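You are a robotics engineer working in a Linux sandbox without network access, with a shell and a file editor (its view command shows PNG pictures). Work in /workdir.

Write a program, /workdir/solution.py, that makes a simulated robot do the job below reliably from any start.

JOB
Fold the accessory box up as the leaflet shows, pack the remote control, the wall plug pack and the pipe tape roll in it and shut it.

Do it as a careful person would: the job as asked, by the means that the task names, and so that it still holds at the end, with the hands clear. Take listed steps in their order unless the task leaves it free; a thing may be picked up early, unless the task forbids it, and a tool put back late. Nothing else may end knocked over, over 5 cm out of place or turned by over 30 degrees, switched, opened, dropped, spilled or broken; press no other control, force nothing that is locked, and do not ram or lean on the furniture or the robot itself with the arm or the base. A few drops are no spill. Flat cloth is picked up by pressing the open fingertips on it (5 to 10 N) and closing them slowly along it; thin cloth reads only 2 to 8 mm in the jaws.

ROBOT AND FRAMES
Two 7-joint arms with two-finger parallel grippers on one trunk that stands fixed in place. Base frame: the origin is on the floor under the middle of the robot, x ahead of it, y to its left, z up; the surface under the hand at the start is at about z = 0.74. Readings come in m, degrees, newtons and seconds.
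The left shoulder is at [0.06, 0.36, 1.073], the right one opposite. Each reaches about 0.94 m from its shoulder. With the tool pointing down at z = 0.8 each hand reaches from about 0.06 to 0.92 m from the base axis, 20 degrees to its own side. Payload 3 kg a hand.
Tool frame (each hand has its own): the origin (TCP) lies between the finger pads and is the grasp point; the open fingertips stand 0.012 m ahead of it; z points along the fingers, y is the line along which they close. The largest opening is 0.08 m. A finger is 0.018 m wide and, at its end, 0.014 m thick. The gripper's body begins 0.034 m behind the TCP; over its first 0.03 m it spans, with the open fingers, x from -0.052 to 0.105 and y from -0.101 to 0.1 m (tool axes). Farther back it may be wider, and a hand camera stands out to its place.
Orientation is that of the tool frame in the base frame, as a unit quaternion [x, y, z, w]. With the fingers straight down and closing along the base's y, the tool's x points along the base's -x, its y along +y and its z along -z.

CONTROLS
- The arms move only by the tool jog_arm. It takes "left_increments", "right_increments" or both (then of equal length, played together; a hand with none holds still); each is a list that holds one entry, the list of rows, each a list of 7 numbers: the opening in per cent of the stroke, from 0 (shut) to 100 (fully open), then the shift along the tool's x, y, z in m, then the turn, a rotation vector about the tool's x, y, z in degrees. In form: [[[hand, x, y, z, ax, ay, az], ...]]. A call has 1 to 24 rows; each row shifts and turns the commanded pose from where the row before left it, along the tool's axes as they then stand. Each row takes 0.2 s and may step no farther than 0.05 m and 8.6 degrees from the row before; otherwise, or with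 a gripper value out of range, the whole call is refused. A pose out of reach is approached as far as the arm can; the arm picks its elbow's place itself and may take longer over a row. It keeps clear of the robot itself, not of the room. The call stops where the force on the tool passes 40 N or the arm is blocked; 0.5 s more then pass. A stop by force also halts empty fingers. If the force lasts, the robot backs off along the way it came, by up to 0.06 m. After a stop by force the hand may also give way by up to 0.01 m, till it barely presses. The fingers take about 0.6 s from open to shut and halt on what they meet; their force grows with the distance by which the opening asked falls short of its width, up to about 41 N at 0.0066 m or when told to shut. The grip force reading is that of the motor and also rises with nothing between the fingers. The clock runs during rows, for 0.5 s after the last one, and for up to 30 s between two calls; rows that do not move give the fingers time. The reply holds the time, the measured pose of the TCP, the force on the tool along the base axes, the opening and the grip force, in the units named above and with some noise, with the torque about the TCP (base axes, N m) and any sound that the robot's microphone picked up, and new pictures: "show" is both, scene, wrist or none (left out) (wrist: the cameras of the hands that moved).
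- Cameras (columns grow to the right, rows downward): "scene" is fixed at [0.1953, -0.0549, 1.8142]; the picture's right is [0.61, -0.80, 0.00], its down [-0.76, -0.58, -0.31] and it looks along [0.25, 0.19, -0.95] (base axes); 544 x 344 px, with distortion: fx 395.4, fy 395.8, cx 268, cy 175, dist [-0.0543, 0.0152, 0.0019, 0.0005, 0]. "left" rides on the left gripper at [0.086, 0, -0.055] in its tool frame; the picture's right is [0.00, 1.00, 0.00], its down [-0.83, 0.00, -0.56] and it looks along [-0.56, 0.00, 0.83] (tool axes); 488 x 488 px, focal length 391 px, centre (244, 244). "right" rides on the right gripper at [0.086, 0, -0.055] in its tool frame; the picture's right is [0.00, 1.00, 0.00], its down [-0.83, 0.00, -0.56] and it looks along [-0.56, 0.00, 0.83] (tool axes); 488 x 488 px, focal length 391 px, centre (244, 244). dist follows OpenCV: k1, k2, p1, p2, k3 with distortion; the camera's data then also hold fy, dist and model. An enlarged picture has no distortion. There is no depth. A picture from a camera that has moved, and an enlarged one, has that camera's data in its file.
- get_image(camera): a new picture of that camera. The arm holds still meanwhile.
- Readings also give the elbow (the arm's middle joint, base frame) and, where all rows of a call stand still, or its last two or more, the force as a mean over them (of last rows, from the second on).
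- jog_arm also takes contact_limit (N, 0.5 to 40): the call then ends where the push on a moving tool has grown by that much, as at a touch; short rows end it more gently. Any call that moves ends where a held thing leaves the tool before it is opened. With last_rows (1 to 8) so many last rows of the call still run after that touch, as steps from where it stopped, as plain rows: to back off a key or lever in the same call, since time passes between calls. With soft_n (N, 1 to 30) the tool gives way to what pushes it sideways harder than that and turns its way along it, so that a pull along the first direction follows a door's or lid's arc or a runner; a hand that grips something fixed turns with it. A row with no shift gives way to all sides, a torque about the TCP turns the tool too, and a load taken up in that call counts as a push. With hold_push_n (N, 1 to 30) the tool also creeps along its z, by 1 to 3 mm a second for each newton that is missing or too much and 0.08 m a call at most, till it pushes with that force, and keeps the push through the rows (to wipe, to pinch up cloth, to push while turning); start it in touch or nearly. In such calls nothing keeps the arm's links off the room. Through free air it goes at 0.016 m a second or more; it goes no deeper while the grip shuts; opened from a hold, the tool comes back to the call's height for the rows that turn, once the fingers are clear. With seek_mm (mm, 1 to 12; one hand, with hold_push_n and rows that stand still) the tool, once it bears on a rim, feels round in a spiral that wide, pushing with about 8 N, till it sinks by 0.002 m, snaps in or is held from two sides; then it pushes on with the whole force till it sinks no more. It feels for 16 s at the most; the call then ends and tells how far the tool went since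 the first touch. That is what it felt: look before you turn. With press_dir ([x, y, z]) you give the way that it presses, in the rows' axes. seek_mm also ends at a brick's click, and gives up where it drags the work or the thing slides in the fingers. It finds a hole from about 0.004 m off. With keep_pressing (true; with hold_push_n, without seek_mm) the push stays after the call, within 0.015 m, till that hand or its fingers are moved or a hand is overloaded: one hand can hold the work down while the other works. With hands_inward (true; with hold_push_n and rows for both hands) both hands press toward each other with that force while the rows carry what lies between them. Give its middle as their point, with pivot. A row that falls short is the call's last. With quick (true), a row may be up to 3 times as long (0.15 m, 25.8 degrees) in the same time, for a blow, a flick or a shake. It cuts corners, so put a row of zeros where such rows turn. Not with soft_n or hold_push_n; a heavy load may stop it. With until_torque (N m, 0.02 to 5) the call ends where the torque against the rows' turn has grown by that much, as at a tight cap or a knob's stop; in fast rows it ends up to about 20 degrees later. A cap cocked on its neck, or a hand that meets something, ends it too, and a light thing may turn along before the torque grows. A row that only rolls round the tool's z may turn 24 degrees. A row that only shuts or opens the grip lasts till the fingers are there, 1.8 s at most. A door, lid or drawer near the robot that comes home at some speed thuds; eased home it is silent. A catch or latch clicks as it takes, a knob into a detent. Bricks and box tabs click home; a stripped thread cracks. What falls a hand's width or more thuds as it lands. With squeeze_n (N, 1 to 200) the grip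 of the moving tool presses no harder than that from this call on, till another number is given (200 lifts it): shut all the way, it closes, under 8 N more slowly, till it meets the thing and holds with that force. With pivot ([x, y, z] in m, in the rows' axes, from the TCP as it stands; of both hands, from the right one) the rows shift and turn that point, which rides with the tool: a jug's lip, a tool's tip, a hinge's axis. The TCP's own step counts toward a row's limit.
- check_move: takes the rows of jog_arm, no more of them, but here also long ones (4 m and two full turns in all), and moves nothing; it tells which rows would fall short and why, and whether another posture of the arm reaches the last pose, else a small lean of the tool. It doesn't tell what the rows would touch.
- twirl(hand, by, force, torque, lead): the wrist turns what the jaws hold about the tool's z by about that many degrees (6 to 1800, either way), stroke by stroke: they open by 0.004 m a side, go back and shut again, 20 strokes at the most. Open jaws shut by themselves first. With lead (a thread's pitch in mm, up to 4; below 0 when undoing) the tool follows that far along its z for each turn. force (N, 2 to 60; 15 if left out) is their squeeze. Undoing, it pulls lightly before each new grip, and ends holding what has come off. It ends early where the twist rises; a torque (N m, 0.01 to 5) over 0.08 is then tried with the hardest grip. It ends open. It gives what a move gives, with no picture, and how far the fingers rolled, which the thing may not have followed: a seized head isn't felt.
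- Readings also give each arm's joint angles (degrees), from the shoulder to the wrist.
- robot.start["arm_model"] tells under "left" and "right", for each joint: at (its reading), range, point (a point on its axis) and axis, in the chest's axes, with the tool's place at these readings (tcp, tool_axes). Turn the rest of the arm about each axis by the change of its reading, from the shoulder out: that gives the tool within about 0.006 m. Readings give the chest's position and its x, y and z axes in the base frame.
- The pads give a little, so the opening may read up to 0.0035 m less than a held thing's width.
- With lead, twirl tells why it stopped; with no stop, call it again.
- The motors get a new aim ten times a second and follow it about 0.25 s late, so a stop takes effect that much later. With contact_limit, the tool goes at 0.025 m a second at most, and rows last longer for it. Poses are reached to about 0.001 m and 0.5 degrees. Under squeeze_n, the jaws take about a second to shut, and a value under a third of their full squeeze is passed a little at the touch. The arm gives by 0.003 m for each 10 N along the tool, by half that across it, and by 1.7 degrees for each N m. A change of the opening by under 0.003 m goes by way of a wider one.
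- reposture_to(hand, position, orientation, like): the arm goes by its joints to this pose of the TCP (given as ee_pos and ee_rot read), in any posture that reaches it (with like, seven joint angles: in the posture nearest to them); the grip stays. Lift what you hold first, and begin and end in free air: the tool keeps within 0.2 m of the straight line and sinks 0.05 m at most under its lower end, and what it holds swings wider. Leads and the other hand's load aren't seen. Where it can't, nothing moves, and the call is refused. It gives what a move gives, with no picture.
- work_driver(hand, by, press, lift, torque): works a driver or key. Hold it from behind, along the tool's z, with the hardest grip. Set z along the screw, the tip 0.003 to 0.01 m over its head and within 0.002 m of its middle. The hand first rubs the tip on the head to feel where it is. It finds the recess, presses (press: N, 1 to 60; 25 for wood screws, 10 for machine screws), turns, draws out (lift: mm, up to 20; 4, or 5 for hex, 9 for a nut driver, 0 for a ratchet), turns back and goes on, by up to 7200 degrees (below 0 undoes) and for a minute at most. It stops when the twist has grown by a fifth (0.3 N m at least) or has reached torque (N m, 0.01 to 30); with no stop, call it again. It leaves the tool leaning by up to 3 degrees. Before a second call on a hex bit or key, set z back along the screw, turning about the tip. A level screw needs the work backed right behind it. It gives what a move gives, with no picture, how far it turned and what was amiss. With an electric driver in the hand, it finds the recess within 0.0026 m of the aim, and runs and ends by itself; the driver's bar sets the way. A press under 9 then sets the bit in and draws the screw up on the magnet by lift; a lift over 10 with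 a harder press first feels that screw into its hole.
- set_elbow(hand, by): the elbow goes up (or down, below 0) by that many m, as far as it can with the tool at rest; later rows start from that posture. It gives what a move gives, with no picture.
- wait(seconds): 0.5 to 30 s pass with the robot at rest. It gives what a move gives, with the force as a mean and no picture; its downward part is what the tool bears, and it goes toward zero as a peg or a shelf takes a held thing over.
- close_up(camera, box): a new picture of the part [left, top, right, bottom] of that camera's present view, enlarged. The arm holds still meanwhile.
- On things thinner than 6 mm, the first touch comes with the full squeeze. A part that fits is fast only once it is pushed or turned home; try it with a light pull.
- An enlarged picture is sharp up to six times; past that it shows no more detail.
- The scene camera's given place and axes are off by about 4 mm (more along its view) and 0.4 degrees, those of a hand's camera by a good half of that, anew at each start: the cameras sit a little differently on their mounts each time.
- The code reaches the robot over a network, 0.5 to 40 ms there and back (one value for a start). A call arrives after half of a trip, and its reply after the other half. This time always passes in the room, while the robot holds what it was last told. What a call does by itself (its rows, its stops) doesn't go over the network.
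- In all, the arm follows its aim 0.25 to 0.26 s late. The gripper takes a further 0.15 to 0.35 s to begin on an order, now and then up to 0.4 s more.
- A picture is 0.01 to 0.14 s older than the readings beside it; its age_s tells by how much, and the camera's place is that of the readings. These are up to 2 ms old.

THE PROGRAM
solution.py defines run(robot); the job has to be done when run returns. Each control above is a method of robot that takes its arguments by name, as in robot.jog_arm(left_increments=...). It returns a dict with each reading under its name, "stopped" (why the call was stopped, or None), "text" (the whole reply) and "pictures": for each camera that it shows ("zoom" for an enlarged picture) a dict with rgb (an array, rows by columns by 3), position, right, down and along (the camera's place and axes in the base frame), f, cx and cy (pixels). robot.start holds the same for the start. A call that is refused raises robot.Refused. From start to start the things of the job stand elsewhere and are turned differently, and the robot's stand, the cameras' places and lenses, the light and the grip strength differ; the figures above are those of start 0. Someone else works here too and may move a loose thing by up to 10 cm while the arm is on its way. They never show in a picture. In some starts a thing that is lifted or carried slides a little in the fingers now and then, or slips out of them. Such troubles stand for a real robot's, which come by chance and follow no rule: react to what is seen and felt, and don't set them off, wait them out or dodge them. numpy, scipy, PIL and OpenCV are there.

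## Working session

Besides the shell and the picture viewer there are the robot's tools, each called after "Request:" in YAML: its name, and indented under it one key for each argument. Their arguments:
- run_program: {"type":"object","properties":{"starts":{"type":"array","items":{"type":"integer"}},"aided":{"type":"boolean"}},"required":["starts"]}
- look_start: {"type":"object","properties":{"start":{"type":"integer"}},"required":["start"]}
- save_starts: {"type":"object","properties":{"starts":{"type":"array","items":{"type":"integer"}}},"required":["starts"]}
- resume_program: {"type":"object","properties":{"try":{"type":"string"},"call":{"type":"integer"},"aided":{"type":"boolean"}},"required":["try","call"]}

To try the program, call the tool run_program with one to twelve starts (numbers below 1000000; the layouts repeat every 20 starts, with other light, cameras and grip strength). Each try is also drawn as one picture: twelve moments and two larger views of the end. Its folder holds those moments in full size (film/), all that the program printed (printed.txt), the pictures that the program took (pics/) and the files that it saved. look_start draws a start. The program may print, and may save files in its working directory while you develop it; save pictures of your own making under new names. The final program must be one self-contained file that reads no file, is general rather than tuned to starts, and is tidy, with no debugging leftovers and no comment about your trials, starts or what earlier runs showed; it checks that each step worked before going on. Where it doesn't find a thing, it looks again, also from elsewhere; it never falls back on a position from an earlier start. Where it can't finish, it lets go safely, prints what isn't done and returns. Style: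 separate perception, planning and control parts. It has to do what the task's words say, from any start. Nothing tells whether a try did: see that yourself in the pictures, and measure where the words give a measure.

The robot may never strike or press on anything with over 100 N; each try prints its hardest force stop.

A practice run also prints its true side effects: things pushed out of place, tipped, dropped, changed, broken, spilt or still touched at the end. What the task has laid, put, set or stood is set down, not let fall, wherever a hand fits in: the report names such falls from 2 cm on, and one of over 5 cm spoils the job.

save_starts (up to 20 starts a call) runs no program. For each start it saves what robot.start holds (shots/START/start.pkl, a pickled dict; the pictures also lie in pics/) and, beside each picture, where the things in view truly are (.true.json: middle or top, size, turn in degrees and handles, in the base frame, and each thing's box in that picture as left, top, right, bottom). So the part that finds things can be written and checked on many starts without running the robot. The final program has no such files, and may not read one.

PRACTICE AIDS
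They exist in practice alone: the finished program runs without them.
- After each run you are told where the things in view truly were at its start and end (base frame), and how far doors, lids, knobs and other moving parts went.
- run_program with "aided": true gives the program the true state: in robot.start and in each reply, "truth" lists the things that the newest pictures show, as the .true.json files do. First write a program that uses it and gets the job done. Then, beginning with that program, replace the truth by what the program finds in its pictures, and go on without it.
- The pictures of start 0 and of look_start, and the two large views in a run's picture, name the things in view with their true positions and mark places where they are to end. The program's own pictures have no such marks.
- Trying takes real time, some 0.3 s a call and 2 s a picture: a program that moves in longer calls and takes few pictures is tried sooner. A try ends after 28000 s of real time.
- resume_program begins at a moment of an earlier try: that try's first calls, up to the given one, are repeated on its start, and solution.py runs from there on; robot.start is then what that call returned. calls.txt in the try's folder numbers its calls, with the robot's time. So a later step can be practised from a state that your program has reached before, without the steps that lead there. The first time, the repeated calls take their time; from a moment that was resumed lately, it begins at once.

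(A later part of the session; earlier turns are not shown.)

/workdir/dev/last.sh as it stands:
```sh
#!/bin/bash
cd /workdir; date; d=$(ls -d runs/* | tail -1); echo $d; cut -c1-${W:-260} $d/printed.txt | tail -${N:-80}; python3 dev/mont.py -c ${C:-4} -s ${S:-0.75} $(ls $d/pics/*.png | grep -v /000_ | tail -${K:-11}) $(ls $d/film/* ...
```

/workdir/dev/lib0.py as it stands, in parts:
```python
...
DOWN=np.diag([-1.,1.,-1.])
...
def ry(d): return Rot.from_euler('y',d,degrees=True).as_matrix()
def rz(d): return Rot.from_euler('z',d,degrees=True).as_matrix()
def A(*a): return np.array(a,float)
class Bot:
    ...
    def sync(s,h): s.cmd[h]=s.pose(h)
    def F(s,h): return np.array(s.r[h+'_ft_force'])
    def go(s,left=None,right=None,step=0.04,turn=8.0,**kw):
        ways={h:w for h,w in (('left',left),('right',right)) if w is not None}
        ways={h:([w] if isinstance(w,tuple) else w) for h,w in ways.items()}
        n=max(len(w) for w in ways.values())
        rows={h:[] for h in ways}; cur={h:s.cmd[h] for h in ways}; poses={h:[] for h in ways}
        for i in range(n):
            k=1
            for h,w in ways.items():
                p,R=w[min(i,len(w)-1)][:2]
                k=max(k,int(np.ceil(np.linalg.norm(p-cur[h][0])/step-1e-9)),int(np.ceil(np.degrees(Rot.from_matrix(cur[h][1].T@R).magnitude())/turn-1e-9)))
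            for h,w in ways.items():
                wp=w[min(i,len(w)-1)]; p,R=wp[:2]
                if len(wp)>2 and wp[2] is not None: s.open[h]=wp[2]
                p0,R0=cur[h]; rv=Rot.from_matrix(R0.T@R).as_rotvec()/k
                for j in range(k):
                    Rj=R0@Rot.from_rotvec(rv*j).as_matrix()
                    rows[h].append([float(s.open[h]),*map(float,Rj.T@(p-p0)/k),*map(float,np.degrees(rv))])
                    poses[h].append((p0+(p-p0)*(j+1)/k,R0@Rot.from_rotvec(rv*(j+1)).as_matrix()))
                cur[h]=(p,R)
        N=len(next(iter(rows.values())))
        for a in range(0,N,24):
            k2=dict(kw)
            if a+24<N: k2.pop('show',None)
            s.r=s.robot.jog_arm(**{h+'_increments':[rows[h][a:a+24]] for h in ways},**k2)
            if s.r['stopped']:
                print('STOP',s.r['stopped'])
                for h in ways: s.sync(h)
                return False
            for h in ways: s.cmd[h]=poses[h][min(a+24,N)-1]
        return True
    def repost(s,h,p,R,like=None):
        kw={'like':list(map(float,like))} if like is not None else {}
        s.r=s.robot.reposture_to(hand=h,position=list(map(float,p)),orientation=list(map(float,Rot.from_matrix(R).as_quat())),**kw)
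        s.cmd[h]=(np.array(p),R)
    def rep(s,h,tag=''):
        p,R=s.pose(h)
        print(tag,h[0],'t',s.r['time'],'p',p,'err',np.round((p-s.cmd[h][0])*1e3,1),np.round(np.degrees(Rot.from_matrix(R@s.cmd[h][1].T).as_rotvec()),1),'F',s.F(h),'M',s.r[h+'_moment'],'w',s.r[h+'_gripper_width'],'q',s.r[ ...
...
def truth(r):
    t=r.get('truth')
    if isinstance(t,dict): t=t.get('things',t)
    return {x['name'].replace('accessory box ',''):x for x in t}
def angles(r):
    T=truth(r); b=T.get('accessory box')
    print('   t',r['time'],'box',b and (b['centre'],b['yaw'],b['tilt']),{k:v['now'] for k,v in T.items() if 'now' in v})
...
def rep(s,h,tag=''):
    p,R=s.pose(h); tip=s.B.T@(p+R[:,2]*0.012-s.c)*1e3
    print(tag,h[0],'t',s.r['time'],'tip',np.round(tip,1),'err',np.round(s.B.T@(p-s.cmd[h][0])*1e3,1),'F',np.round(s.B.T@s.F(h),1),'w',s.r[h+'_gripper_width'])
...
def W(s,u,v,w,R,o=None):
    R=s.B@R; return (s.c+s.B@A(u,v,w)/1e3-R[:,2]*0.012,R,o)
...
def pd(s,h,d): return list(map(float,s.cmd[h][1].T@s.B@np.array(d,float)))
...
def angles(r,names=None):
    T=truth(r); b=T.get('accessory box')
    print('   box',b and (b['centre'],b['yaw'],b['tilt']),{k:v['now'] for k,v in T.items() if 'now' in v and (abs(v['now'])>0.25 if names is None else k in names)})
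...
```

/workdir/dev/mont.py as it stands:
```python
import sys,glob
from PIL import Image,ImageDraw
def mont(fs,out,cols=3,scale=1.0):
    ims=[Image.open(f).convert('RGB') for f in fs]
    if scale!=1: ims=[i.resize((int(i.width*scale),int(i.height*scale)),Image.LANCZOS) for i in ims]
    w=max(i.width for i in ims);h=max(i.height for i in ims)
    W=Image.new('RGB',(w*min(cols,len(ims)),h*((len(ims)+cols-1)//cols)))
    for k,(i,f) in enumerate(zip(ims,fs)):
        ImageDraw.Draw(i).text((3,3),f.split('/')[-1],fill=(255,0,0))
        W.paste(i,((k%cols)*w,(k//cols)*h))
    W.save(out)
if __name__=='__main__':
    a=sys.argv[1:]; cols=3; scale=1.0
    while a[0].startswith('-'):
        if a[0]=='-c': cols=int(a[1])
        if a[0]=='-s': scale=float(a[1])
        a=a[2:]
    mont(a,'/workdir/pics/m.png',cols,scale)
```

Request:
resume_program:
  try: "runs/008_start1"
  call: 5
  aided: true

```text
start 1: the program ran to its end; ended at 14 s after 8 calls; force stops 0; side effects: kit box is still touched; kit box front is still touched; picture: runs/009_start1/film.png
truly, at the start (base frame, m): accessory box middle [0.458, -0.015, 0.741], turned -87.0 degrees; remote control middle [0.672, 0.346, 0.749], turned 169.0 degrees; accessory box inside top [0.462, -0.015, 0.743], turned -87.0 degrees; wall plug pack middle [0.729, -0.217, 0.751], turned 1.0 degrees; pipe tape roll middle [0.408, -0.331, 0.752], turned 105.0 degrees; accessory box left lid wing middle [0.638, 0.108, 0.741], turned to 0.0 degrees (shut 90.0, open 0.0); accessory box left back ear middle [0.544, 0.116, 0.741], turned to 0.0 degrees (shut 90.0, open 0.0); accessory box left inner wall middle [0.449, 0.189, 0.741], turned to 0.0 degrees (shut 90.0, open 0.0); accessory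 box left wall top middle [0.451, 0.155, 0.741], turned to 0.0 degrees (shut 90.0, open 0.0); accessory box left outer wall middle [0.452, 0.12, 0.741], turned to 0.0 degrees (shut 90.0, open 0.0); accessory box right inner wall middle [0.467, -0.219, 0.741], turned to 0.0 degrees (shut 90.0, open 0.0); accessory box lid middle [0.643, -0.007, 0.741], turned to -0.0 degrees (shut 90.0, open 0.0); accessory box right wall top middle [0.466, -0.185, 0.741], turned to 0.0 degrees (shut 90.0, open 0.0); accessory box back wall middle [0.551, -0.011, 0.741], turned to -0.0 degrees (shut 90.0, open 0.0); accessory box tuck flap middle [0.73, -0.003, 0.741], turned to -0.0 degrees (shut 90.0, open 0.0); accessory box right outer wall middle [0.464, -0.15, 0.741], turned to 0.0 degrees (shut 90.0, open 0.0)
truly, at the end (base frame, m): accessory box middle [0.46, -0.016, 0.741], turned -87.0 degrees; remote control middle [0.672, 0.346, 0.749], turned 169.0 degrees; accessory box inside top [0.464, -0.016, 0.743], turned -87.0 degrees; wall plug pack middle [0.729, -0.217, 0.751], turned 1.0 degrees; accessory box front wall middle [0.367, -0.02, 0.742], turned to 0.0 degrees (shut 90.0, open 0.0); accessory box back wall middle [0.553, -0.011, 0.741], turned to 0.0 degrees (shut 90.0, open 0.0); accessory box right front ear middle [0.374, -0.147, 0.742], turned to 0.0 degrees (shut 90.0, open 0.0); accessory box left outer wall middle [0.454, 0.119, 0.742], turned to 0.1 degrees (shut 90.0, open 0.0); accessory box right outer wall middle [0.466, -0.151, 0.742], turned to 0.0 degrees (shut 90.0, open 0.0); accessory box left back ear middle [0.545, 0.116, 0.742], turned to 0.0 degrees (shut 90.0, open 0.0); accessory box right back ear middle [0.557, -0.139, 0.742], turned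 to 0.0 degrees (shut 90.0, open 0.0); accessory box lid middle [0.644, -0.007, 0.742], turned to -0.0 degrees (shut 90.0, open 0.0); accessory box left wall top middle [0.452, 0.154, 0.742], turned to -0.0 degrees (shut 90.0, open 0.0); accessory box right wall top middle [0.467, -0.185, 0.742], turned to -0.0 degrees (shut 90.0, open 0.0); accessory box left front ear middle [0.362, 0.107, 0.742], turned to 0.0 degrees (shut 90.0, open 0.0); accessory box left lid wing middle [0.64, 0.108, 0.742], turned to 0.0 degrees (shut 90.0, open 0.0)
truly, parts that move: accessory box left lid wing turns from 90 (shut) to 0 (open) degrees: 0 at the start, 0 to 0 on the way, 0 at the end; accessory box left back ear turns from 90 (shut) to 0 (open) degrees: 0 at the start, 0 to 0 on the way, 0 at the end; accessory box left inner wall turns from 90 (shut) to 0 (open) degrees: 0 at the start, 0 to 0 on the way, 0 at the end; accessory box left wall top turns from 90 (shut) to 0 (open) degrees: 0 at the start, 0 to 0 on the way, -0 at the end; accessory box left outer wall turns from 90 (shut) to 0 (open) degrees: 0 at the start, 0 to 0.1 on the way, 0.1 at the end; accessory box right inner wall turns from 90 (shut) to 0 (open) degrees: 0 at the start, 0 to 0 on the way, 0 at the end; accessory box lid turns from 90 (shut) to 0 (open) degrees: -0 at the start, -0 to -0 on the way, -0 at the end; accessory box right wall top turns from 90 (shut) to 0 (open) degrees: 0 at the start, 0 to 0 on the way, -0 at the end
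 l t 8.0 tip [20.8  0.2  8.9] err [0. 0. 0.] F [-6.   5.1 22.5] w 0.0802
 l t 8.7 tip [20.8  0.2  8.9] err [0. 0. 0.] F [-6.3  5.1 22.6] w 0.0802
 r t 8.7 tip [-134.6  -41.7    1.2] err [-0.1  0.3  0.4] F [ 0.6 -0.2 -1.1] w 0.0
[0.12, 0.13, 0.01]
 l t 9.5 tip [20.8  0.2  8.9] err [0. 0. 0.] F [-5.3  4.1 21.1] w 0.0802
 r t 9.5 tip [-134.1  -41.8    1.1] err [-0.2  0.2  0.3] F [-0.6 -0.5 -0.8] w 0.0
[0.12, 0.09, 0.01]
 l t 10.2 tip [20.8  0.3  8.9] err [0. 0. 0.] F [-5.4  5.2 21.2] w 0.0802
 r t 10.2 tip [-132.9  -41.9    0.8] err [0.4 0.2 0. ] F [0.4 0.4 0.4] w 0.0
[0.14, 0.08, 0.04]
 l t 11.0 tip [20.8  0.3  8.9] err [0. 0. 0.] F [-5.   5.2 22.5] w 0.0802
 r t 11.0 tip [-132.9  -41.9    0.8] err [-0.2  0.2  0. ] F [ 0.4 -0.3 -0.3] w 0.0
[0.14, 0.15, 0.01]
 l t 11.9 tip [20.9  0.3  8.9] err [ 0.1 -0.   0. ] F [-4.9  4.3 22.9] w 0.0802
 r t 11.9 tip [-132.4  -42.     0.3] err [-0.3  0.  -0.5] F [-0.9 -0.8  2.1] w 0.0
[0.14, 0.12, -0.01]
 l t 12.6 tip [20.9  0.2  8.9] err [ 0.1 -0.1  0. ] F [-5.   4.1 21.3] w 0.0802
 r t 12.6 tip [-132.4  -41.9    0.4] err [-0.8  0.1 -0.4] F [-2.3 -0.3 -0.7] w 0.0
[0.11, 0.1, 0.04]
 l t 13.4 tip [21.6 -0.2  8.8] err [ 0.8 -0.4 -0.1] F [-3.6  3.1 21.6] w 0.0802
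 r t 13.4 tip [-131.6  -42.2    0.2] err [-0.6 -0.2 -0.6] F [-3.8 -1.3  0.4] w 0.0
[0.08, 0.09, 0.03]
 l t 14.1 tip [21.6 -0.2  8.8] err [ 0.8 -0.4 -0.1] F [-3.5  3.6 20.5] w 0.0802
 r t 14.1 tip [-131.6  -42.2    0.2] err [-1.2 -0.2 -0.6] F [-3.7 -1.6  0.6] w 0.0
[0.11, 0.11, 0.03]
   box ([0.46, -0.016, 0.741], -87.0, 0) {}
13.887974739074707
```

```bash
cd /workdir/dev && cat ../runs/009_start1/calls.txt | tail -3; cat > e7.py <<'E'
def run(robot):
    t0=time.time()
    b=Bot(robot); b.c=A(0.4595,-0.0157,0.74); b.B=rz(2.55); W=b.W
    RR=DOWN
    a0=0
    for a in (5,10,15,20,25,30,40):
        p,R=b.cmd['right']
        d=lambda a: b.B@A(-np.cos(np.radians(a)),0,np.sin(np.radians(a)))*0.062
        b.go(right=[(p+d(x)-d(a0),R) for x in np.linspace(a0,a,4)[1:]],hold_push_n=5,press_dir=b.pd('right',[1,0,0])); b.rep('right',a); angles(b.r); a0=a; assert truth(b.r)['front wall']['now']>a/3
    b.sync('right')
    def mean(): 
        b.r=robot.wait(seconds=1); b.rep('right'); angles(b.r)
    for u in (-95,-82,-70,-58,-46):
        b.go(right=W(u,-40,32,RR),step=0.01); mean()
        b.go(right=W(u-40,-40,32,RR),step=0.02); angles(b.r)
        if u in(-70,-46):
            b.r=robot.wait(seconds=5); angles(b.r)
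    b.go(right=W(-100,-40,32,RR),show='both')
    print(time.time()-t0)
E
cat lib0.py e7.py > ../solution.py
```

```text
11 12.6 s jog_arm
12 13.4 s jog_arm
13 14.1 s jog_arm
```

Request:
resume_program:
  try: "runs/009_start1"
  call: 13
  aided: true

```text
start 1: the program crashed; ended at 16 s after 2 calls; force stops 0; side effects: kit box is still touched; picture: runs/010_start1/film.png
truly, at the start (base frame, m): accessory box middle [0.458, -0.015, 0.741], turned -87.0 degrees; remote control middle [0.672, 0.346, 0.749], turned 169.0 degrees; accessory box inside top [0.462, -0.015, 0.743], turned -87.0 degrees; wall plug pack middle [0.729, -0.217, 0.751], turned 1.0 degrees; pipe tape roll middle [0.408, -0.331, 0.752], turned 105.0 degrees; accessory box left lid wing middle [0.638, 0.108, 0.741], turned to 0.0 degrees (shut 90.0, open 0.0); accessory box left back ear middle [0.544, 0.116, 0.741], turned to 0.0 degrees (shut 90.0, open 0.0); accessory box left inner wall middle [0.449, 0.189, 0.741], turned to 0.0 degrees (shut 90.0, open 0.0); accessory box left wall top middle [0.451, 0.155, 0.741], turned to 0.0 degrees (shut 90.0, open 0.0); accessory box left outer wall middle [0.452, 0.12, 0.741], turned to 0.0 degrees (shut 90.0, open 0.0); accessory box right inner wall middle [0.467, -0.219, 0.741], turned to 0.0 degrees (shut 90.0, open 0.0); accessory box lid middle [0.643, -0.007, 0.741], turned to -0.0 degrees (shut 90.0, open 0.0); accessory box right wall top middle [0.466, -0.185, 0.741], turned to 0.0 degrees (shut 90.0, open 0.0); accessory box back wall middle [0.551, -0.011, 0.741], turned to -0.0 degrees (shut 90.0, open 0.0); accessory box tuck flap middle [0.73, -0.003, 0.741], turned to -0.0 degrees (shut 90.0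, open 0.0); accessory box right outer wall middle [0.464, -0.15, 0.741], turned to 0.0 degrees (shut 90.0, open 0.0)
truly, at the end (base frame, m): accessory box middle [0.46, -0.016, 0.741], turned -87.0 degrees; remote control middle [0.672, 0.346, 0.749], turned 169.0 degrees; accessory box inside top [0.464, -0.016, 0.743], turned -87.0 degrees; wall plug pack middle [0.729, -0.217, 0.751], turned 1.0 degrees; accessory box front wall middle [0.368, -0.02, 0.742], turned to 0.2 degrees (shut 90.0, open 0.0); accessory box back wall middle [0.553, -0.011, 0.742], turned to 0.1 degrees (shut 90.0, open 0.0); accessory box right front ear middle [0.375, -0.148, 0.742], turned to 0.0 degrees (shut 90.0, open 0.0); accessory box left outer wall middle [0.454, 0.119, 0.742], turned to 0.1 degrees (shut 90.0, open 0.0); accessory box right outer wall middle [0.467, -0.151, 0.741], turned to 0.0 degrees (shut 90.0, open 0.0); accessory box left back ear middle [0.546, 0.116, 0.742], turned to 0.0 degrees (shut 90.0, open 0.0); accessory box right back ear middle [0.558, -0.139, 0.742], turned to 0.0 degrees (shut 90.0, open 0.0); accessory box lid middle [0.645, -0.007, 0.742], turned to -0.1 degrees (shut 90.0, open 0.0); accessory box left wall top middle [0.452, 0.154, 0.742], turned to -0.0 degrees (shut 90.0, open 0.0); accessory box right wall top middle [0.469, -0.186, 0.742], turned to -0.0 degrees (shut 90.0, open 0.0); accessory box left front ear middle [0.363, 0.107, 0.742], turned to 0.0 degrees (shut 90.0, open 0.0); accessory box left lid wing middle [0.64, 0.108, 0.742], turned to 0.0 degrees (shut 90.0, open 0.0)
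truly, parts that move: accessory box left lid wing turns from 90 (shut) to 0 (open) degrees: 0 at the start, 0 to 0 on the way, 0 at the end; accessory box left back ear turns from 90 (shut) to 0 (open) degrees: 0 at the start, 0 to 0 on the way, 0 at the end; accessory box left inner wall turns from 90 (shut) to 0 (open) degrees: 0 at the start, 0 to 0 on the way, 0 at the end; accessory box left wall top turns from 90 (shut) to 0 (open) degrees: 0 at the start, 0 to 0 on the way, -0 at the end; accessory box left outer wall turns from 90 (shut) to 0 (open) degrees: 0 at the start, 0 to 0.1 on the way, 0.1 at the end; accessory box right inner wall turns from 90 (shut) to 0 (open) degrees: 0 at the start, 0 to 0 on the way, 0 at the end; accessory box lid turns from 90 (shut) to 0 (open) degrees: -0 at the start, -0.1 to -0 on the way, -0.1 at the end; accessory box right wall top turns from 90 (shut) to 0 (open) degrees: 0 at the start, 0 to 0 on the way, -0 at the end
5 r t 15.3 tip [-132.1  -42.2    5.9] err [ 0.9 -0.6  0.2] F [-4.1 -0.  -1.4] w 0.0
   box ([0.46, -0.016, 0.741], -87.0, 0) {'front wall': 4.7}
10 r t 16.4 tip [-130.6  -41.7   11.9] err [ 1.7 -0.   0.8] F [-0.7  0.6 -1.1] w 0.0
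   box ([0.46, -0.016, 0.741], -87.0, 0) {}
Traceback (most recent call last):
  File "solution.py", line 96, in run
    b.go(right=[(p+d(x)-d(a0),R) for x in np.linspace(a0,a,4)[1:]],hold_push_n=5,press_dir=b.pd('right',[1,0,0])); b.rep('right',a); angles(b.r); a0=a; assert truth(b.r)['front wall']['now']>a/3
                                                                                                                                                               ^^^^^^^^^^^^^^^^^^^^^^^^^^^^^^^^^^^
AssertionError
```

```bash
/workdir/dev/last.sh | head -20
```

```text
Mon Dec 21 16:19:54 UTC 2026
runs/010_start1
5 r t 15.3 tip [-132.1  -42.2    5.9] err [ 0.9 -0.6  0.2] F [-4.1 -0.  -1.4] w 0.0
   box ([0.46, -0.016, 0.741], -87.0, 0) {'front wall': 4.7}
10 r t 16.4 tip [-130.6  -41.7   11.9] err [ 1.7 -0.   0.8] F [-0.7  0.6 -1.1] w 0.0
   box ([0.46, -0.016, 0.741], -87.0, 0) {}
Traceback (most recent call last):
  File "solution.py", line 96, in run
    b.go(right=[(p+d(x)-d(a0),R) for x in np.linspace(a0,a,4)[1:]],hold_push_n=5,press_dir=b.pd('right',[1,0,0])); b.rep('right',a); angles(b.r); a0=a; assert truth(b.r)['front wall']['now']>a/3
                                                                                                                                                               ^^^^^^^^^^^^^^^^^^^^^^^^^^^^^^^^^^^
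AssertionErrorls: cannot access 'runs/010_start1/pics/*.png': No such file or directory
```

```bash
cd /workdir/dev && cat > e7.py <<'E'
def run(robot):
    t0=time.time()
    b=Bot(robot); b.c=A(0.4595,-0.0157,0.74); b.B=rz(2.55); W=b.W
    RR=DOWN
    a0=0
    p,R=b.cmd['right']
    b.go(right=[(p,R)]*4,hold_push_n=11,press_dir=b.pd('right',[1,0,0])); b.rep('right'); b.rep('left')
    for a in (3,6,9,12,15,20,25,30,40):
        p,R=b.cmd['right']
        d=lambda a: b.B@A(-np.cos(np.radians(a)),0,np.sin(np.radians(a)))*0.062
        b.go(right=[(p+d(x)-d(a0),R) for x in list(np.linspace(a0,a,4)[1:])+[a]*3],hold_push_n=11 if a<22 else 5,press_dir=b.pd('right',[1,0,0])); b.rep('right',a); angles(b.r); a0=a; assert truth(b.r)['front wall']['now']>a/3
    b.sync('right')
    def mean(): 
        b.r=robot.wait(seconds=1); b.rep('right'); angles(b.r)
    for u in (-95,-82,-70,-58,-46):
        b.go(right=W(u,-40,32,RR),step=0.01); mean()
        b.go(right=W(u-40,-40,32,RR),step=0.02); angles(b.r)
        if u in(-70,-46):
            b.r=robot.wait(seconds=5); angles(b.r)
    b.go(right=W(-100,-40,32,RR),show='both')
    print(time.time()-t0)
E
cat lib0.py e7.py > ../solution.py
```

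```text
(no output)
```

Request:
resume_program:
  try: "runs/009_start1"
  call: 13
  aided: true

```text
start 1: the program crashed; ended at 17 s after 2 calls; force stops 1, the hardest at 40 N; side effects: kit box is still touched; picture: runs/011_start1/film.png
truly, at the start (base frame, m): accessory box middle [0.458, -0.015, 0.741], turned -87.0 degrees; remote control middle [0.672, 0.346, 0.749], turned 169.0 degrees; accessory box inside top [0.462, -0.015, 0.743], turned -87.0 degrees; wall plug pack middle [0.729, -0.217, 0.751], turned 1.0 degrees; pipe tape roll middle [0.408, -0.331, 0.752], turned 105.0 degrees; accessory box left lid wing middle [0.638, 0.108, 0.741], turned to 0.0 degrees (shut 90.0, open 0.0); accessory box left back ear middle [0.544, 0.116, 0.741], turned to 0.0 degrees (shut 90.0, open 0.0); accessory box left inner wall middle [0.449, 0.189, 0.741], turned to 0.0 degrees (shut 90.0, open 0.0); accessory box left wall top middle [0.451, 0.155, 0.741], turned to 0.0 degrees (shut 90.0, open 0.0); accessory box left outer wall middle [0.452, 0.12, 0.741], turned to 0.0 degrees (shut 90.0, open 0.0); accessory box right inner wall middle [0.467, -0.219, 0.741], turned to 0.0 degrees (shut 90.0, open 0.0); accessory box lid middle [0.643, -0.007, 0.741], turned to -0.0 degrees (shut 90.0, open 0.0); accessory box right wall top middle [0.466, -0.185, 0.741], turned to 0.0 degrees (shut 90.0, open 0.0); accessory box back wall middle [0.551, -0.011, 0.741], turned to -0.0 degrees (shut 90.0, open 0.0); accessory box tuck flap middle [0.73, -0.003, 0.741], turned to -0.0 degrees (shut 90.0, open 0.0); accessory box right outer wall middle [0.464, -0.15, 0.741], turned to 0.0 degrees (shut 90.0, open 0.0)
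truly, at the end (base frame, m): accessory box middle [0.474, -0.014, 0.742], turned -86.0 degrees; remote control middle [0.672, 0.346, 0.749], turned 169.0 degrees; accessory box inside top [0.478, -0.014, 0.743], turned -86.0 degrees; wall plug pack middle [0.729, -0.217, 0.751], turned 1.0 degrees; accessory box front wall middle [0.381, -0.02, 0.742], turned to -0.0 degrees (shut 90.0, open 0.0); accessory box right front ear middle [0.391, -0.147, 0.742], turned to 0.0 degrees (shut 90.0, open 0.0); accessory box right outer wall middle [0.483, -0.149, 0.742], turned to 0.0 degrees (shut 90.0, open 0.0); accessory box left outer wall middle [0.465, 0.121, 0.742], turned to 0.0 degrees (shut 90.0, open 0.0); accessory box right back ear middle [0.574, -0.135, 0.742], turned to 0.0 degrees (shut 90.0, open 0.0); accessory box left back ear middle [0.557, 0.119, 0.742], turned to 0.0 degrees (shut 90.0, open 0.0); accessory box left front ear middle [0.374, 0.107, 0.742], turned to 0.0 degrees (shut 90.0, open 0.0); accessory box right wall top middle [0.485, -0.183, 0.742], turned to 0.0 degrees (shut 90.0, open 0.0); accessory box lid middle [0.658, -0.002, 0.742], turned to -0.0 degrees (shut 90.0, open 0.0); accessory box left wall top middle [0.463, 0.156, 0.742], turned to -0.0 degrees (shut 90.0, open 0.0); accessory box right inner wall middle [0.487, -0.218, 0.742], turned to 0.0 degrees (shut 90.0, open 0.0); accessory box right lid wing middle [0.667, -0.117, 0.742], turned to 0.0 degrees (shut 90.0, open 0.0)
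truly, parts that move: accessory box left lid wing turns from 90 (shut) to 0 (open) degrees: 0 at the start, 0 to 0 on the way, 0 at the end; accessory box left back ear turns from 90 (shut) to 0 (open) degrees: 0 at the start, 0 to 0 on the way, 0 at the end; accessory box left inner wall turns from 90 (shut) to 0 (open) degrees: 0 at the start, 0 to 0 on the way, 0 at the end; accessory box left wall top turns from 90 (shut) to 0 (open) degrees: 0 at the start, 0 to 0 on the way, -0 at the end; accessory box left outer wall turns from 90 (shut) to 0 (open) degrees: 0 at the start, 0 to 0.2 on the way, 0 at the end; accessory box right inner wall turns from 90 (shut) to 0 (open) degrees: 0 at the start, 0 to 0 on the way, 0 at the end; accessory box lid turns from 90 (shut) to 0 (open) degrees: -0 at the start, -0 to -0 on the way, -0 at the end; accessory box right wall top turns from 90 (shut) to 0 (open) degrees: 0 at the start, 0 to 0 on the way, 0 at the end
STOP stopped in row 2 (left hand): the force on the tool passed its limit at 40 N (the readings are from after the stop); the commanded pose is now the measured one
 r t 14.9 tip [-131.8  -42.     0.3] err [0. 0. 0.] F [0.1 0.4 0. ] w 0.0
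 l t 14.9 tip [21.   0.5  9.2] err [1.  0.1 0.3] F [0.4 0.7 1.1] w 0.0802
3 r t 16.7 tip [-115.4  -42.     3.8] err [16.3 -0.   0.3] F [-0.9  0.   0.6] w 0.0
   box ([0.474, -0.014, 0.741], -86.0, 0) {}
Traceback (most recent call last):
  File "solution.py", line 98, in run
    b.go(right=[(p+d(x)-d(a0),R) for x in list(np.linspace(a0,a,4)[1:])+[a]*3],hold_push_n=11 if a<22 else 5,press_dir=b.pd('right',[1,0,0])); b.rep('right',a); angles(b.r); a0=a; assert truth(b.r)['front wall']['now']>a/3
                                                                                                                                                                                           ^^^^^^^^^^^^^^^^^^^^^^^^^^^^^^^^^^^
AssertionError
```

```bash
/workdir/dev/last.sh | head -20
```

```text
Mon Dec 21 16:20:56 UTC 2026
runs/011_start1
STOP stopped in row 2 (left hand): the force on the tool passed its limit at 40 N (the readings are from after the stop); the commanded pose is now the measured one
 r t 14.9 tip [-131.8  -42.     0.3] err [0. 0. 0.] F [0.1 0.4 0. ] w 0.0
 l t 14.9 tip [21.   0.5  9.2] err [1.  0.1 0.3] F [0.4 0.7 1.1] w 0.0802
3 r t 16.7 tip [-115.4  -42.     3.8] err [16.3 -0.   0.3] F [-0.9  0.   0.6] w 0.0
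   box ([0.474, -0.014, 0.741], -86.0, 0) {}
Traceback (most recent call last):
  File "solution.py", line 98, in run
    b.go(right=[(p+d(x)-d(a0),R) for x in list(np.linspace(a0,a,4)[1:])+[a]*3],hold_push_n=11 if a<22 else 5,press_dir=b.pd('right',[1,0,0])); b.rep('right',a); angles(b.r); a0=a; assert truth(b.r)['front wall']['now']>a/3
                                                                                                                                                                                           ^^^^^^^^^^^^^^^^^^^^^^^^^^^^^^^^^^^
AssertionErrorls: cannot access 'runs/011_start1/pics/*.png': No such file or directory
```

```bash
cd /workdir/dev && cat > e8.py <<'E'
def run(robot):
    t0=time.time()
    b=Bot(robot); b.c=A(0.458,-0.0152,0.74); b.B=rz(2.55); W=b.W
    RL=rz(-90)@DOWN; RR=rz(90)@DOWN
    b.go(left=W(0,60,200,RL,100),right=W(0,-250,200,RR,0))
    b.go(left=W(0,60,8,RL),right=W(0,-247,8,RR)); b.rep('left'); b.rep('right')
    b.go(left=[W(0,60,8,RL)]*3,hold_push_n=18,show='both'); b.rep('left'); angles(b.r)
    b.go(right=[W(0,-247,3,RR)]*3,hold_push_n=2); b.rep('right'); b.sync('right')
    p,R=b.cmd['right']
    b.go(right=[(p,R)]*5,hold_push_n=5,press_dir=b.pd('right',[0,1,0])); b.rep('right'); angles(b.r); b.rep('left')
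    a0=0
    for a in (4,8,12,16,20,30,40,50,60):
        p,R=b.cmd['right']
        d=lambda a: b.B@A(0,-np.cos(np.radians(a)),np.sin(np.radians(a)))*0.131
        m=np.radians((a+a0)/2)
        b.go(right=[(p+d(x)-d(a0),R) for x in list(np.linspace(a0,a,5)[1:])+[a]*3],hold_push_n=5,press_dir=b.pd('right',[0,np.cos(m),-np.sin(m)])); b.rep('right',a); angles(b.r); a0=a
        m=np.radians(a); F=b.B.T@b.F('right'); print('      radial %.1f moment %.3f'%(F@A(0,-np.cos(m),np.sin(m)),-F@A(0,np.sin(m),np.cos(m))*0.131))
        if truth(b.r)['right outer wall']['now']<a/3: return
    b.sync('right'); t=b.tip('right')
    b.go(right=W(0,t[1]-60,t[2]+20,RR),show='both'); angles(b.r)
    b.r=robot.wait(seconds=5); angles(b.r)
    print(time.time()-t0)
E
cat lib0.py e8.py > ../solution.py
```

```text
(no output)
```

Request:
run_program:
  starts: [1]
  aided: true

```text
start 1: the program ran to its end; ended at 18 s after 10 calls; force stops 0; side effects: kit box is still touched; picture: runs/012_start1/film.png
truly, at the start (base frame, m): accessory box middle [0.458, -0.015, 0.741], turned -87.0 degrees; remote control middle [0.672, 0.346, 0.749], turned 169.0 degrees; accessory box inside top [0.462, -0.015, 0.743], turned -87.0 degrees; wall plug pack middle [0.729, -0.217, 0.751], turned 1.0 degrees; pipe tape roll middle [0.408, -0.331, 0.752], turned 105.0 degrees; accessory box left lid wing middle [0.638, 0.108, 0.741], turned to 0.0 degrees (shut 90.0, open 0.0); accessory box left back ear middle [0.544, 0.116, 0.741], turned to 0.0 degrees (shut 90.0, open 0.0); accessory box left inner wall middle [0.449, 0.189, 0.741], turned to 0.0 degrees (shut 90.0, open 0.0); accessory box left wall top middle [0.451, 0.155, 0.741], turned to 0.0 degrees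 (shut 90.0, open 0.0); accessory box left outer wall middle [0.452, 0.12, 0.741], turned to 0.0 degrees (shut 90.0, open 0.0); accessory box right inner wall middle [0.467, -0.219, 0.741], turned to 0.0 degrees (shut 90.0, open 0.0); accessory box lid middle [0.643, -0.007, 0.741], turned to -0.0 degrees (shut 90.0, open 0.0); accessory box right wall top middle [0.466, -0.185, 0.741], turned to 0.0 degrees (shut 90.0, open 0.0); accessory box back wall middle [0.551, -0.011, 0.741], turned to -0.0 degrees (shut 90.0, open 0.0); accessory box tuck flap middle [0.73, -0.003, 0.741], turned to -0.0 degrees (shut 90.0, open 0.0); accessory box right outer wall middle [0.464, -0.15, 0.741], turned to 0.0 degrees (shut 90.0, open 0.0)
truly, at the end (base frame, m): accessory box middle [0.459, -0.015, 0.741], turned -87.0 degrees; remote control middle [0.672, 0.346, 0.749], turned 169.0 degrees; accessory box inside top [0.463, -0.015, 0.743], turned -87.0 degrees; wall plug pack middle [0.729, -0.217, 0.751], turned 1.0 degrees; pipe tape roll middle [0.408, -0.331, 0.752], turned 105.0 degrees; accessory box right inner wall middle [0.468, -0.219, 0.742], turned to 0.2 degrees (shut 90.0, open 0.0); accessory box left outer wall middle [0.453, 0.12, 0.741], turned to 0.0 degrees (shut 90.0, open 0.0); accessory box right wall top middle [0.466, -0.185, 0.742], turned to 0.0 degrees (shut 90.0, open 0.0); accessory box right outer wall middle [0.465, -0.15, 0.742], turned to 0.4 degrees (shut 90.0, open 0.0); accessory box front wall middle [0.366, -0.019, 0.742], turned to 0.0 degrees (shut 90.0, open 0.0); accessory box back wall middle [0.552, -0.011, 0.741], turned to 0.0 degrees (shut 90.0, open 0.0); accessory box left back ear middle [0.545, 0.116, 0.741], turned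 to 0.0 degrees (shut 90.0, open 0.0); accessory box right front ear middle [0.373, -0.147, 0.742], turned to 0.0 degrees (shut 90.0, open 0.0); accessory box right back ear middle [0.556, -0.138, 0.742], turned to -0.0 degrees (shut 90.0, open 0.0); accessory box lid middle [0.643, -0.007, 0.742], turned to -0.0 degrees (shut 90.0, open 0.0); accessory box left lid wing middle [0.639, 0.108, 0.742], turned to 0.0 degrees (shut 90.0, open 0.0)
truly, parts that move: accessory box left lid wing turns from 90 (shut) to 0 (open) degrees: 0 at the start, 0 to 0 on the way, 0 at the end; accessory box left back ear turns from 90 (shut) to 0 (open) degrees: 0 at the start, 0 to 0 on the way, 0 at the end; accessory box left inner wall turns from 90 (shut) to 0 (open) degrees: 0 at the start, 0 to 0 on the way, 0 at the end; accessory box left wall top turns from 90 (shut) to 0 (open) degrees: 0 at the start, 0 to 0 on the way, 0 at the end; accessory box left outer wall turns from 90 (shut) to 0 (open) degrees: 0 at the start, 0 to 0 on the way, 0 at the end; accessory box right inner wall turns from 90 (shut) to 0 (open) degrees: 0 at the start, 0 to 8 on the way, 0.2 at the end; accessory box lid turns from 90 (shut) to 0 (open) degrees: -0 at the start, -0 to -0 on the way, -0 at the end; accessory box right wall top turns from 90 (shut) to 0 (open) degrees: 0 at the start, 0 to 8.5 on the way, 0 at the end
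 l t 4.7 tip [-0.4 59.3  8.3] err [-0.5 -0.7  0.3] F [-0.7  0.4  0.3] w 0.0802
 r t 4.7 tip [   1.  -246.2    8.2] err [1.  0.7 0.2] F [-0.2  0.1 -0.7] w 0.0
 l t 5.8 tip [-0.6 58.9  3. ] err [-0.6 -1.1 -5. ] F [-5.4  5.  21.3] w 0.0802
   box ([0.458, -0.015, 0.741], -87.0, 0) {}
 r t 7.0 tip [  -0.  -246.4    1.4] err [ 0.   0.6 -1.6] F [ 0.5 -0.  -0.2] w 0.0
 r t 8.5 tip [  -0.1 -242.9    1.6] err [-0.   3.5  0.2] F [ 0.2 -4.9 -0.7] w 0.0
   box ([0.458, -0.015, 0.741], -87.0, 0) {}
 l t 8.5 tip [-0.5 58.9  3. ] err [-0.5 -1.1 -5. ] F [-4.8  5.2 20.1] w 0.0802
4 r t 10.5 tip [   0.1 -242.5   10.6] err [0.1 3.6 0.1] F [-0.6 -5.1  0.1] w 0.0
   box ([0.458, -0.015, 0.741], -87.0, 0) {'right inner wall': 1.8, 'right wall top': 2.0, 'right outer wall': 2.0}
      radial 5.1 moment 0.033
8 r t 12.4 tip [   0.3 -241.1   20.5] err [0.2 4.  0.9] F [-0.4 -5.5  0.2] w 0.0
   box ([0.459, -0.015, 0.741], -87.0, 0) {'right inner wall': 4.7, 'right wall top': 4.9, 'right outer wall': 3.5}
      radial 5.5 moment 0.074
12 r t 14.4 tip [   0.3 -239.2   28.8] err [0.3 4.3 0.2] F [ 0.2 -3.1  0.6] w 0.0
   box ([0.459, -0.015, 0.741], -87.0, 0) {'right inner wall': 6.5, 'right wall top': 6.9, 'right outer wall': 5.4}
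      radial 3.2 moment 0.008
16 r t 16.4 tip [   0.3 -236.6   37.7] err [0.2 4.7 0.2] F [ 0.7 -4.2  1. ] w 0.0
   box ([0.459, -0.015, 0.741], -87.0, 0) {'right inner wall': 8.0, 'right wall top': 8.5, 'right outer wall': 7.7}
      radial 4.3 moment 0.027
20 r t 18.3 tip [  -0.1 -228.5   46. ] err [-0.1 10.  -0.2] F [-0.2  0.2 -0.1] w 0.0
   box ([0.459, -0.015, 0.741], -87.0, 0) {'right outer wall': 0.4}
      radial -0.2 moment 0.003
```

```bash
/workdir/dev/last.sh | head -14
```

```text
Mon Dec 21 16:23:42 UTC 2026
runs/012_start1
 l t 4.7 tip [-0.4 59.3  8.3] err [-0.5 -0.7  0.3] F [-0.7  0.4  0.3] w 0.0802
 r t 4.7 tip [   1.  -246.2    8.2] err [1.  0.7 0.2] F [-0.2  0.1 -0.7] w 0.0
 l t 5.8 tip [-0.6 58.9  3. ] err [-0.6 -1.1 -5. ] F [-5.4  5.  21.3] w 0.0802
   box ([0.458, -0.015, 0.741], -87.0, 0) {}
 r t 7.0 tip [  -0.  -246.4    1.4] err [ 0.   0.6 -1.6] F [ 0.5 -0.  -0.2] w 0.0
 r t 8.5 tip [  -0.1 -242.9    1.6] err [-0.   3.5  0.2] F [ 0.2 -4.9 -0.7] w 0.0
   box ([0.458, -0.015, 0.741], -87.0, 0) {}
 l t 8.5 tip [-0.5 58.9  3. ] err [-0.5 -1.1 -5. ] F [-4.8  5.2 20.1] w 0.0802
4 r t 10.5 tip [   0.1 -242.5   10.6] err [0.1 3.6 0.1] F [-0.6 -5.1  0.1] w 0.0
   box ([0.458, -0.015, 0.741], -87.0, 0) {'right inner wall': 1.8, 'right wall top': 2.0, 'right outer wall': 2.0}
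      radial 5.1 moment 0.033
8 r t 12.4 tip [   0.3 -241.1   20.5] err [0.2 4.  0.9] F [-0.4 -5.5  0.2] w 0.0
```

```bash
cd /workdir/dev && cat > e9.py <<'E'
def run(robot):
    t0=time.time()
    b=Bot(robot); b.c=A(0.458,-0.0152,0.74); b.B=rz(2.55); W=b.W
    RL=rz(170)@DOWN
    b.repost('left',*W(30,30,200,RL)[:2]); b.go(right=W(-136,-200,250,DOWN,0))
    b.go(left=W(30,10,8,RL))
    b.go(left=[W(30,10,8,RL)]*3,hold_push_n=22); b.rep('left'); print(b.r['left_joint angles'])
    b.go(right=[W(-137,-40,100,DOWN),W(-137,-40,20,DOWN)],show='both'); angles(b.r)
    for name,RR,o,off,F,top in (('side',DOWN,0,9,7,16),('pad',ry(-6)@rz(-90)@DOWN,60,-24,7,16),('side',DOWN,0,9,7,40)):
        print(name)
        T=truth(b.r); u0=-123.5-off-2.5+(b.B.T@(A(*T['accessory box']['centre'])-b.c))[0]*1e3
        b.go(right=[W(u0,-40,30,RR,o),W(u0,-40,8,RR)])
        b.go(right=W(u0,-40,-3,RR),step=0.002,contact_limit=3); b.rep('right')
        p,R=b.cmd['right']; p=p-A(0,0,0.0003)
        b.go(right=[(p,R)]*6,hold_push_n=F,press_dir=b.pd('right',[1,0,0])); b.rep('right'); angles(b.r)
        a0=0
        for a in range(8,top+1,8):
            p,R=b.cmd['right']
            d=lambda a: b.B@A(-np.cos(np.radians(a)),0,np.sin(np.radians(a)))*0.062
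            m=np.radians((a+a0)/2)
            b.go(right=[(p+d(x)-d(a0),R) for x in list(np.linspace(a0,a,3)[1:])],hold_push_n=F,press_dir=b.pd('right',[np.cos(m),0,-np.sin(m)])); b.rep('right',a); angles(b.r); a0=a
            if truth(b.r)['front wall']['now']<a/3: break
        b.sync('right'); t=b.tip('right')
        b.go(right=W(u0-8,-40,t[2],RR)); angles(b.r); b.rep('left')
    b.r=robot.wait(seconds=5); angles(b.r)
    print(time.time()-t0)
E
sed -i "s/print('STOP',s.r\['stopped'\])/print('STOP',s.r['stopped'][:90])/" lib0.py
cat lib0.py e9.py > ../solution.py
```

```text
(no output)
```

Request:
run_program:
  starts: [1]
  aided: true

```text
start 1: the program ran to its end; ended at 39 s after 21 calls; force stops 2, the hardest at 40 N; side effects: kit box is still touched; picture: runs/013_start1/film.png
truly, at the start (base frame, m): accessory box middle [0.458, -0.015, 0.741], turned -87.0 degrees; remote control middle [0.672, 0.346, 0.749], turned 169.0 degrees; accessory box inside top [0.462, -0.015, 0.743], turned -87.0 degrees; wall plug pack middle [0.729, -0.217, 0.751], turned 1.0 degrees; pipe tape roll middle [0.408, -0.331, 0.752], turned 105.0 degrees; accessory box left lid wing middle [0.638, 0.108, 0.741], turned to 0.0 degrees (shut 90.0, open 0.0); accessory box left back ear middle [0.544, 0.116, 0.741], turned to 0.0 degrees (shut 90.0, open 0.0); accessory box left inner wall middle [0.449, 0.189, 0.741], turned to 0.0 degrees (shut 90.0, open 0.0); accessory box left wall top middle [0.451, 0.155, 0.741], turned to 0.0 degrees (shut 90.0, open 0.0); accessory box left outer wall middle [0.452, 0.12, 0.741], turned to 0.0 degrees (shut 90.0, open 0.0); accessory box right inner wall middle [0.467, -0.219, 0.741], turned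 to 0.0 degrees (shut 90.0, open 0.0); accessory box lid middle [0.643, -0.007, 0.741], turned to -0.0 degrees (shut 90.0, open 0.0); accessory box right wall top middle [0.466, -0.185, 0.741], turned to 0.0 degrees (shut 90.0, open 0.0); accessory box back wall middle [0.551, -0.011, 0.741], turned to -0.0 degrees (shut 90.0, open 0.0); accessory box tuck flap middle [0.73, -0.003, 0.741], turned to -0.0 degrees (shut 90.0, open 0.0); accessory box right outer wall middle [0.464, -0.15, 0.741], turned to 0.0 degrees (shut 90.0, open 0.0)
truly, at the end (base frame, m): accessory box middle [0.479, -0.012, 0.742], turned -87.0 degrees; remote control middle [0.672, 0.346, 0.749], turned 169.0 degrees; wall plug pack middle [0.729, -0.217, 0.751], turned 1.0 degrees; pipe tape roll middle [0.408, -0.331, 0.752], turned 105.0 degrees; accessory box front wall middle [0.386, -0.018, 0.742], turned to 0.5 degrees (shut 90.0, open 0.0); accessory box back wall middle [0.572, -0.007, 0.742], turned to -0.0 degrees (shut 90.0, open 0.0); accessory box right front ear middle [0.394, -0.145, 0.742], turned to 0.0 degrees (shut 90.0, open 0.0); accessory box left outer wall middle [0.471, 0.122, 0.742], turned to 0.0 degrees (shut 90.0, open 0.0); accessory box right outer wall middle [0.486, -0.147, 0.742], turned to 0.0 degrees (shut 90.0, open 0.0); accessory box left back ear middle [0.563, 0.12, 0.742], turned to 0.0 degrees (shut 90.0, open 0.0); accessory box right back ear middle [0.577, -0.134, 0.742], turned to 0.0 degrees (shut 90.0, open 0.0); accessory box left front ear middle [0.38, 0.109, 0.742], turned to 0.0 degrees (shut 90.0, open 0.0); accessory box lid middle [0.663, -0.002, 0.741], turned to 0.0 degrees (shut 90.0, open 0.0); accessory box right wall top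 middle [0.488, -0.182, 0.742], turned to 0.0 degrees (shut 90.0, open 0.0); accessory box left inner wall middle [0.467, 0.191, 0.742], turned to -0.0 degrees (shut 90.0, open 0.0); accessory box left lid wing middle [0.657, 0.114, 0.742], turned to 0.0 degrees (shut 90.0, open 0.0)
truly, parts that move: accessory box left lid wing turns from 90 (shut) to 0 (open) degrees: 0 at the start, 0 to 0 on the way, 0 at the end; accessory box left back ear turns from 90 (shut) to 0 (open) degrees: 0 at the start, 0 to 0 on the way, 0 at the end; accessory box left inner wall turns from 90 (shut) to 0 (open) degrees: 0 at the start, 0 to 0 on the way, -0 at the end; accessory box left wall top turns from 90 (shut) to 0 (open) degrees: 0 at the start, 0 to 0 on the way, -0 at the end; accessory box left outer wall turns from 90 (shut) to 0 (open) degrees: 0 at the start, 0 to 0 on the way, 0 at the end; accessory box right inner wall turns from 90 (shut) to 0 (open) degrees: 0 at the start, 0 to 0 on the way, 0 at the end; accessory box lid turns from 90 (shut) to 0 (open) degrees: -0 at the start, -0 to -0 on the way, 0 at the end; accessory box right wall top turns from 90 (shut) to 0 (open) degrees: 0 at the start, 0 to 0 on the way, 0 at the end
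 l t 8.7 tip [30.6 10.   3.1] err [ 0.6  0.  -4.9] F [-5.4  6.9 21.6] w 0.0799
[1.3, 44.1, 36.2, 118.7, -48.9, 33.1, -114.7]
   box ([0.459, -0.016, 0.741], -87.0, 0) {}
side
STOP stopped in row 6 (right hand): the force on the tool passed its limit at 40 N (the reading
 r t 13.8 tip [-135.2  -38.8    0.3] err [0. 0. 0.] F [-0.1  0.   0.7] w 0.0019
 r t 16.1 tip [-124.7  -39.2    0.4] err [10.5 -0.4  0.4] F [-0.4  0.3 -0.5] w 0.0004
   box ([0.466, -0.015, 0.741], -87.0, 0) {}
8 r t 17.0 tip [-119.2  -38.6    7.9] err [15.4  0.3 -0.7] F [ 0.2  1.3 -0.2] w 0.0004
   box ([0.469, -0.015, 0.741], -87.0, 0) {'front wall': 1.2}
   box ([0.47, -0.015, 0.741], -87.0, 0) {'front wall': 1.2}
 l t 17.7 tip [30.9  9.8  3.3] err [ 0.9 -0.2 -4.7] F [-0.2  0.   0.4] w 0.0798
pad
STOP stopped in row 13 (right hand): the force on the tool passed its limit at 40 N (the readin
STOP stopped in row 1 (right hand): the force on the tool changed by as much as was asked (hand
 r t 21.8 tip [-92.  -36.4  23.8] err [0. 0. 0.] F [-0.1  0.5 -0.6] w 0.0484
 r t 23.6 tip [-87.7 -36.   23.2] err [ 4.1  0.3 -0.3] F [-4.1 -0.6 -0.2] w 0.0484
   box ([0.469, -0.015, 0.741], -87.0, 0) {'front wall': 1.2}
8 r t 24.5 tip [-86.8 -36.   30.2] err [ 4.6  0.4 -1.9] F [-5.9  0.7 -4.7] w 0.0484
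   box ([0.469, -0.015, 0.741], -87.0, 0) {'front wall': 1.2}
   box ([0.469, -0.015, 0.741], -87.0, 0) {'front wall': 1.2}
 l t 25.3 tip [31.7  8.5  4.3] err [ 2.3 -1.7 -3.7] F [ 4.1 -2.3 -1.9] w 0.0798
side
STOP stopped in row 6 (right hand): the force on the tool changed by as much as was asked; the 
 r t 30.4 tip [-122.4  -39.7    0.6] err [0. 0. 0.] F [ 0.1 -0.9  1.1] w 0.0
 r t 32.2 tip [-114.3  -39.     0.4] err [8.1 0.7 0.1] F [-0.6  1.4  2.6] w 0.0
   box ([0.476, -0.012, 0.742], -87.0, 0) {}
8 r t 33.1 tip [-110.7  -39.9    8.4] err [11.2 -0.2 -0.5] F [0.1 0.1 0.5] w 0.0
   box ([0.478, -0.012, 0.742], -87.0, 0) {'front wall': 0.5}
   box ([0.479, -0.012, 0.742], -87.0, 0) {'front wall': 0.5}
 l t 33.9 tip [31.8  8.5  4.3] err [ 2.3 -1.7 -3.7] F [0.5 0.6 0.4] w 0.0798
   box ([0.479, -0.012, 0.742], -87.0, 0) {'front wall': 0.5}
69.38350296020508
```

```bash
/workdir/dev/last.sh | head -24
```

```text
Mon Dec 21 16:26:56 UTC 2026
runs/013_start1
 l t 8.7 tip [30.6 10.   3.1] err [ 0.6  0.  -4.9] F [-5.4  6.9 21.6] w 0.0799
[1.3, 44.1, 36.2, 118.7, -48.9, 33.1, -114.7]
   box ([0.459, -0.016, 0.741], -87.0, 0) {}
side
STOP stopped in row 6 (right hand): the force on the tool passed its limit at 40 N (the reading
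 r t 13.8 tip [-135.2  -38.8    0.3] err [0. 0. 0.] F [-0.1  0.   0.7] w 0.0019
 r t 16.1 tip [-124.7  -39.2    0.4] err [10.5 -0.4  0.4] F [-0.4  0.3 -0.5] w 0.0004
   box ([0.466, -0.015, 0.741], -87.0, 0) {}
8 r t 17.0 tip [-119.2  -38.6    7.9] err [15.4  0.3 -0.7] F [ 0.2  1.3 -0.2] w 0.0004
   box ([0.469, -0.015, 0.741], -87.0, 0) {'front wall': 1.2}
   box ([0.47, -0.015, 0.741], -87.0, 0) {'front wall': 1.2}
 l t 17.7 tip [30.9  9.8  3.3] err [ 0.9 -0.2 -4.7] F [-0.2  0.   0.4] w 0.0798
pad
STOP stopped in row 13 (right hand): the force on the tool passed its limit at 40 N (the readin
STOP stopped in row 1 (right hand): the force on the tool changed by as much as was asked (hand
 r t 21.8 tip [-92.  -36.4  23.8] err [0. 0. 0.] F [-0.1  0.5 -0.6] w 0.0484
 r t 23.6 tip [-87.7 -36.   23.2] err [ 4.1  0.3 -0.3] F [-4.1 -0.6 -0.2] w 0.0484
   box ([0.469, -0.015, 0.741], -87.0, 0) {'front wall': 1.2}
8 r t 24.5 tip [-86.8 -36.   30.2] err [ 4.6  0.4 -1.9] F [-5.9  0.7 -4.7] w 0.0484
   box ([0.469, -0.015, 0.741], -87.0, 0) {'front wall': 1.2}
   box ([0.469, -0.015, 0.741], -87.0, 0) {'front wall': 1.2}
 l t 25.3 tip [31.7  8.5  4.3] err [ 2.3 -1.7 -3.7] F [ 4.1 -2.3 -1.9] w 0.0798
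```

```bash
cd /workdir/dev && cat > e10.py <<'E'
def run(robot):
    t0=time.time()
    b=Bot(robot); b.c=A(0.458,-0.0152,0.74); b.B=rz(2.55); W=b.W
    RL=rz(175)@DOWN
    b.repost('left',*W(35,30,200,RL)[:2]); b.go(right=W(-136,-200,250,DOWN,0))
    b.go(left=W(35,10,8,RL))
    b.go(left=[W(35,10,8,RL)]*3,hold_push_n=12); b.rep('left')
    b.go(left=W(-15,10,8,RL),step=0.005,show='both'); b.rep('left'); angles(b.r)
    b.c=A(*truth(b.r)['accessory box']['centre'])*A(1,1,0)+A(0,0,0.74)
    RR=ry(-35)@DOWN
    def C(u,w,R,s=6):  # point of the finger's +u face, s mm from the tip, at (u,w)
        t=A(u,-40,w)-R@A(-9,0,-s)
        return W(*t,R)
    b.go(right=[C(-145,100,RR),C(-145,-8,RR),C(-123,-8,RR)],show='wrist'); b.rep('right'); angles(b.r)
    def arc(a,r=58): 
        m=np.radians(a); return C(-61.5-r*np.cos(m)-1.5*np.sin(m),1.5+r*np.sin(m)-1.5*np.cos(m),RR,6)
    a0=-4
    for a in (6,12,18,24,32,45,60):
        b.go(right=[arc(x,62) for x in np.linspace(a0,a,4)[1:]]); b.r=robot.wait(seconds=1); b.rep('right',a); angles(b.r)
        m=np.radians(truth(b.r)['front wall']['now']); F=b.B.T@b.F('right'); print('      radial %.1f moment %.3f'%(F@A(-np.cos(m),0,np.sin(m)),-F@A(np.sin(m),0,np.cos(m))*0.062))
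        a0=a
        if a in (18,32,60):
            b.go(right=[arc(x,62) for x in np.linspace(a,max(-4,a-45),5)[1:]]); angles(b.r); a0=max(-4,a-45)
    b.r=robot.wait(seconds=5); angles(b.r)
    b.go(right=arc(a0,62),show='both')
    print(time.time()-t0)
E
cat lib0.py e10.py > ../solution.py
```

```text
(no output)
```

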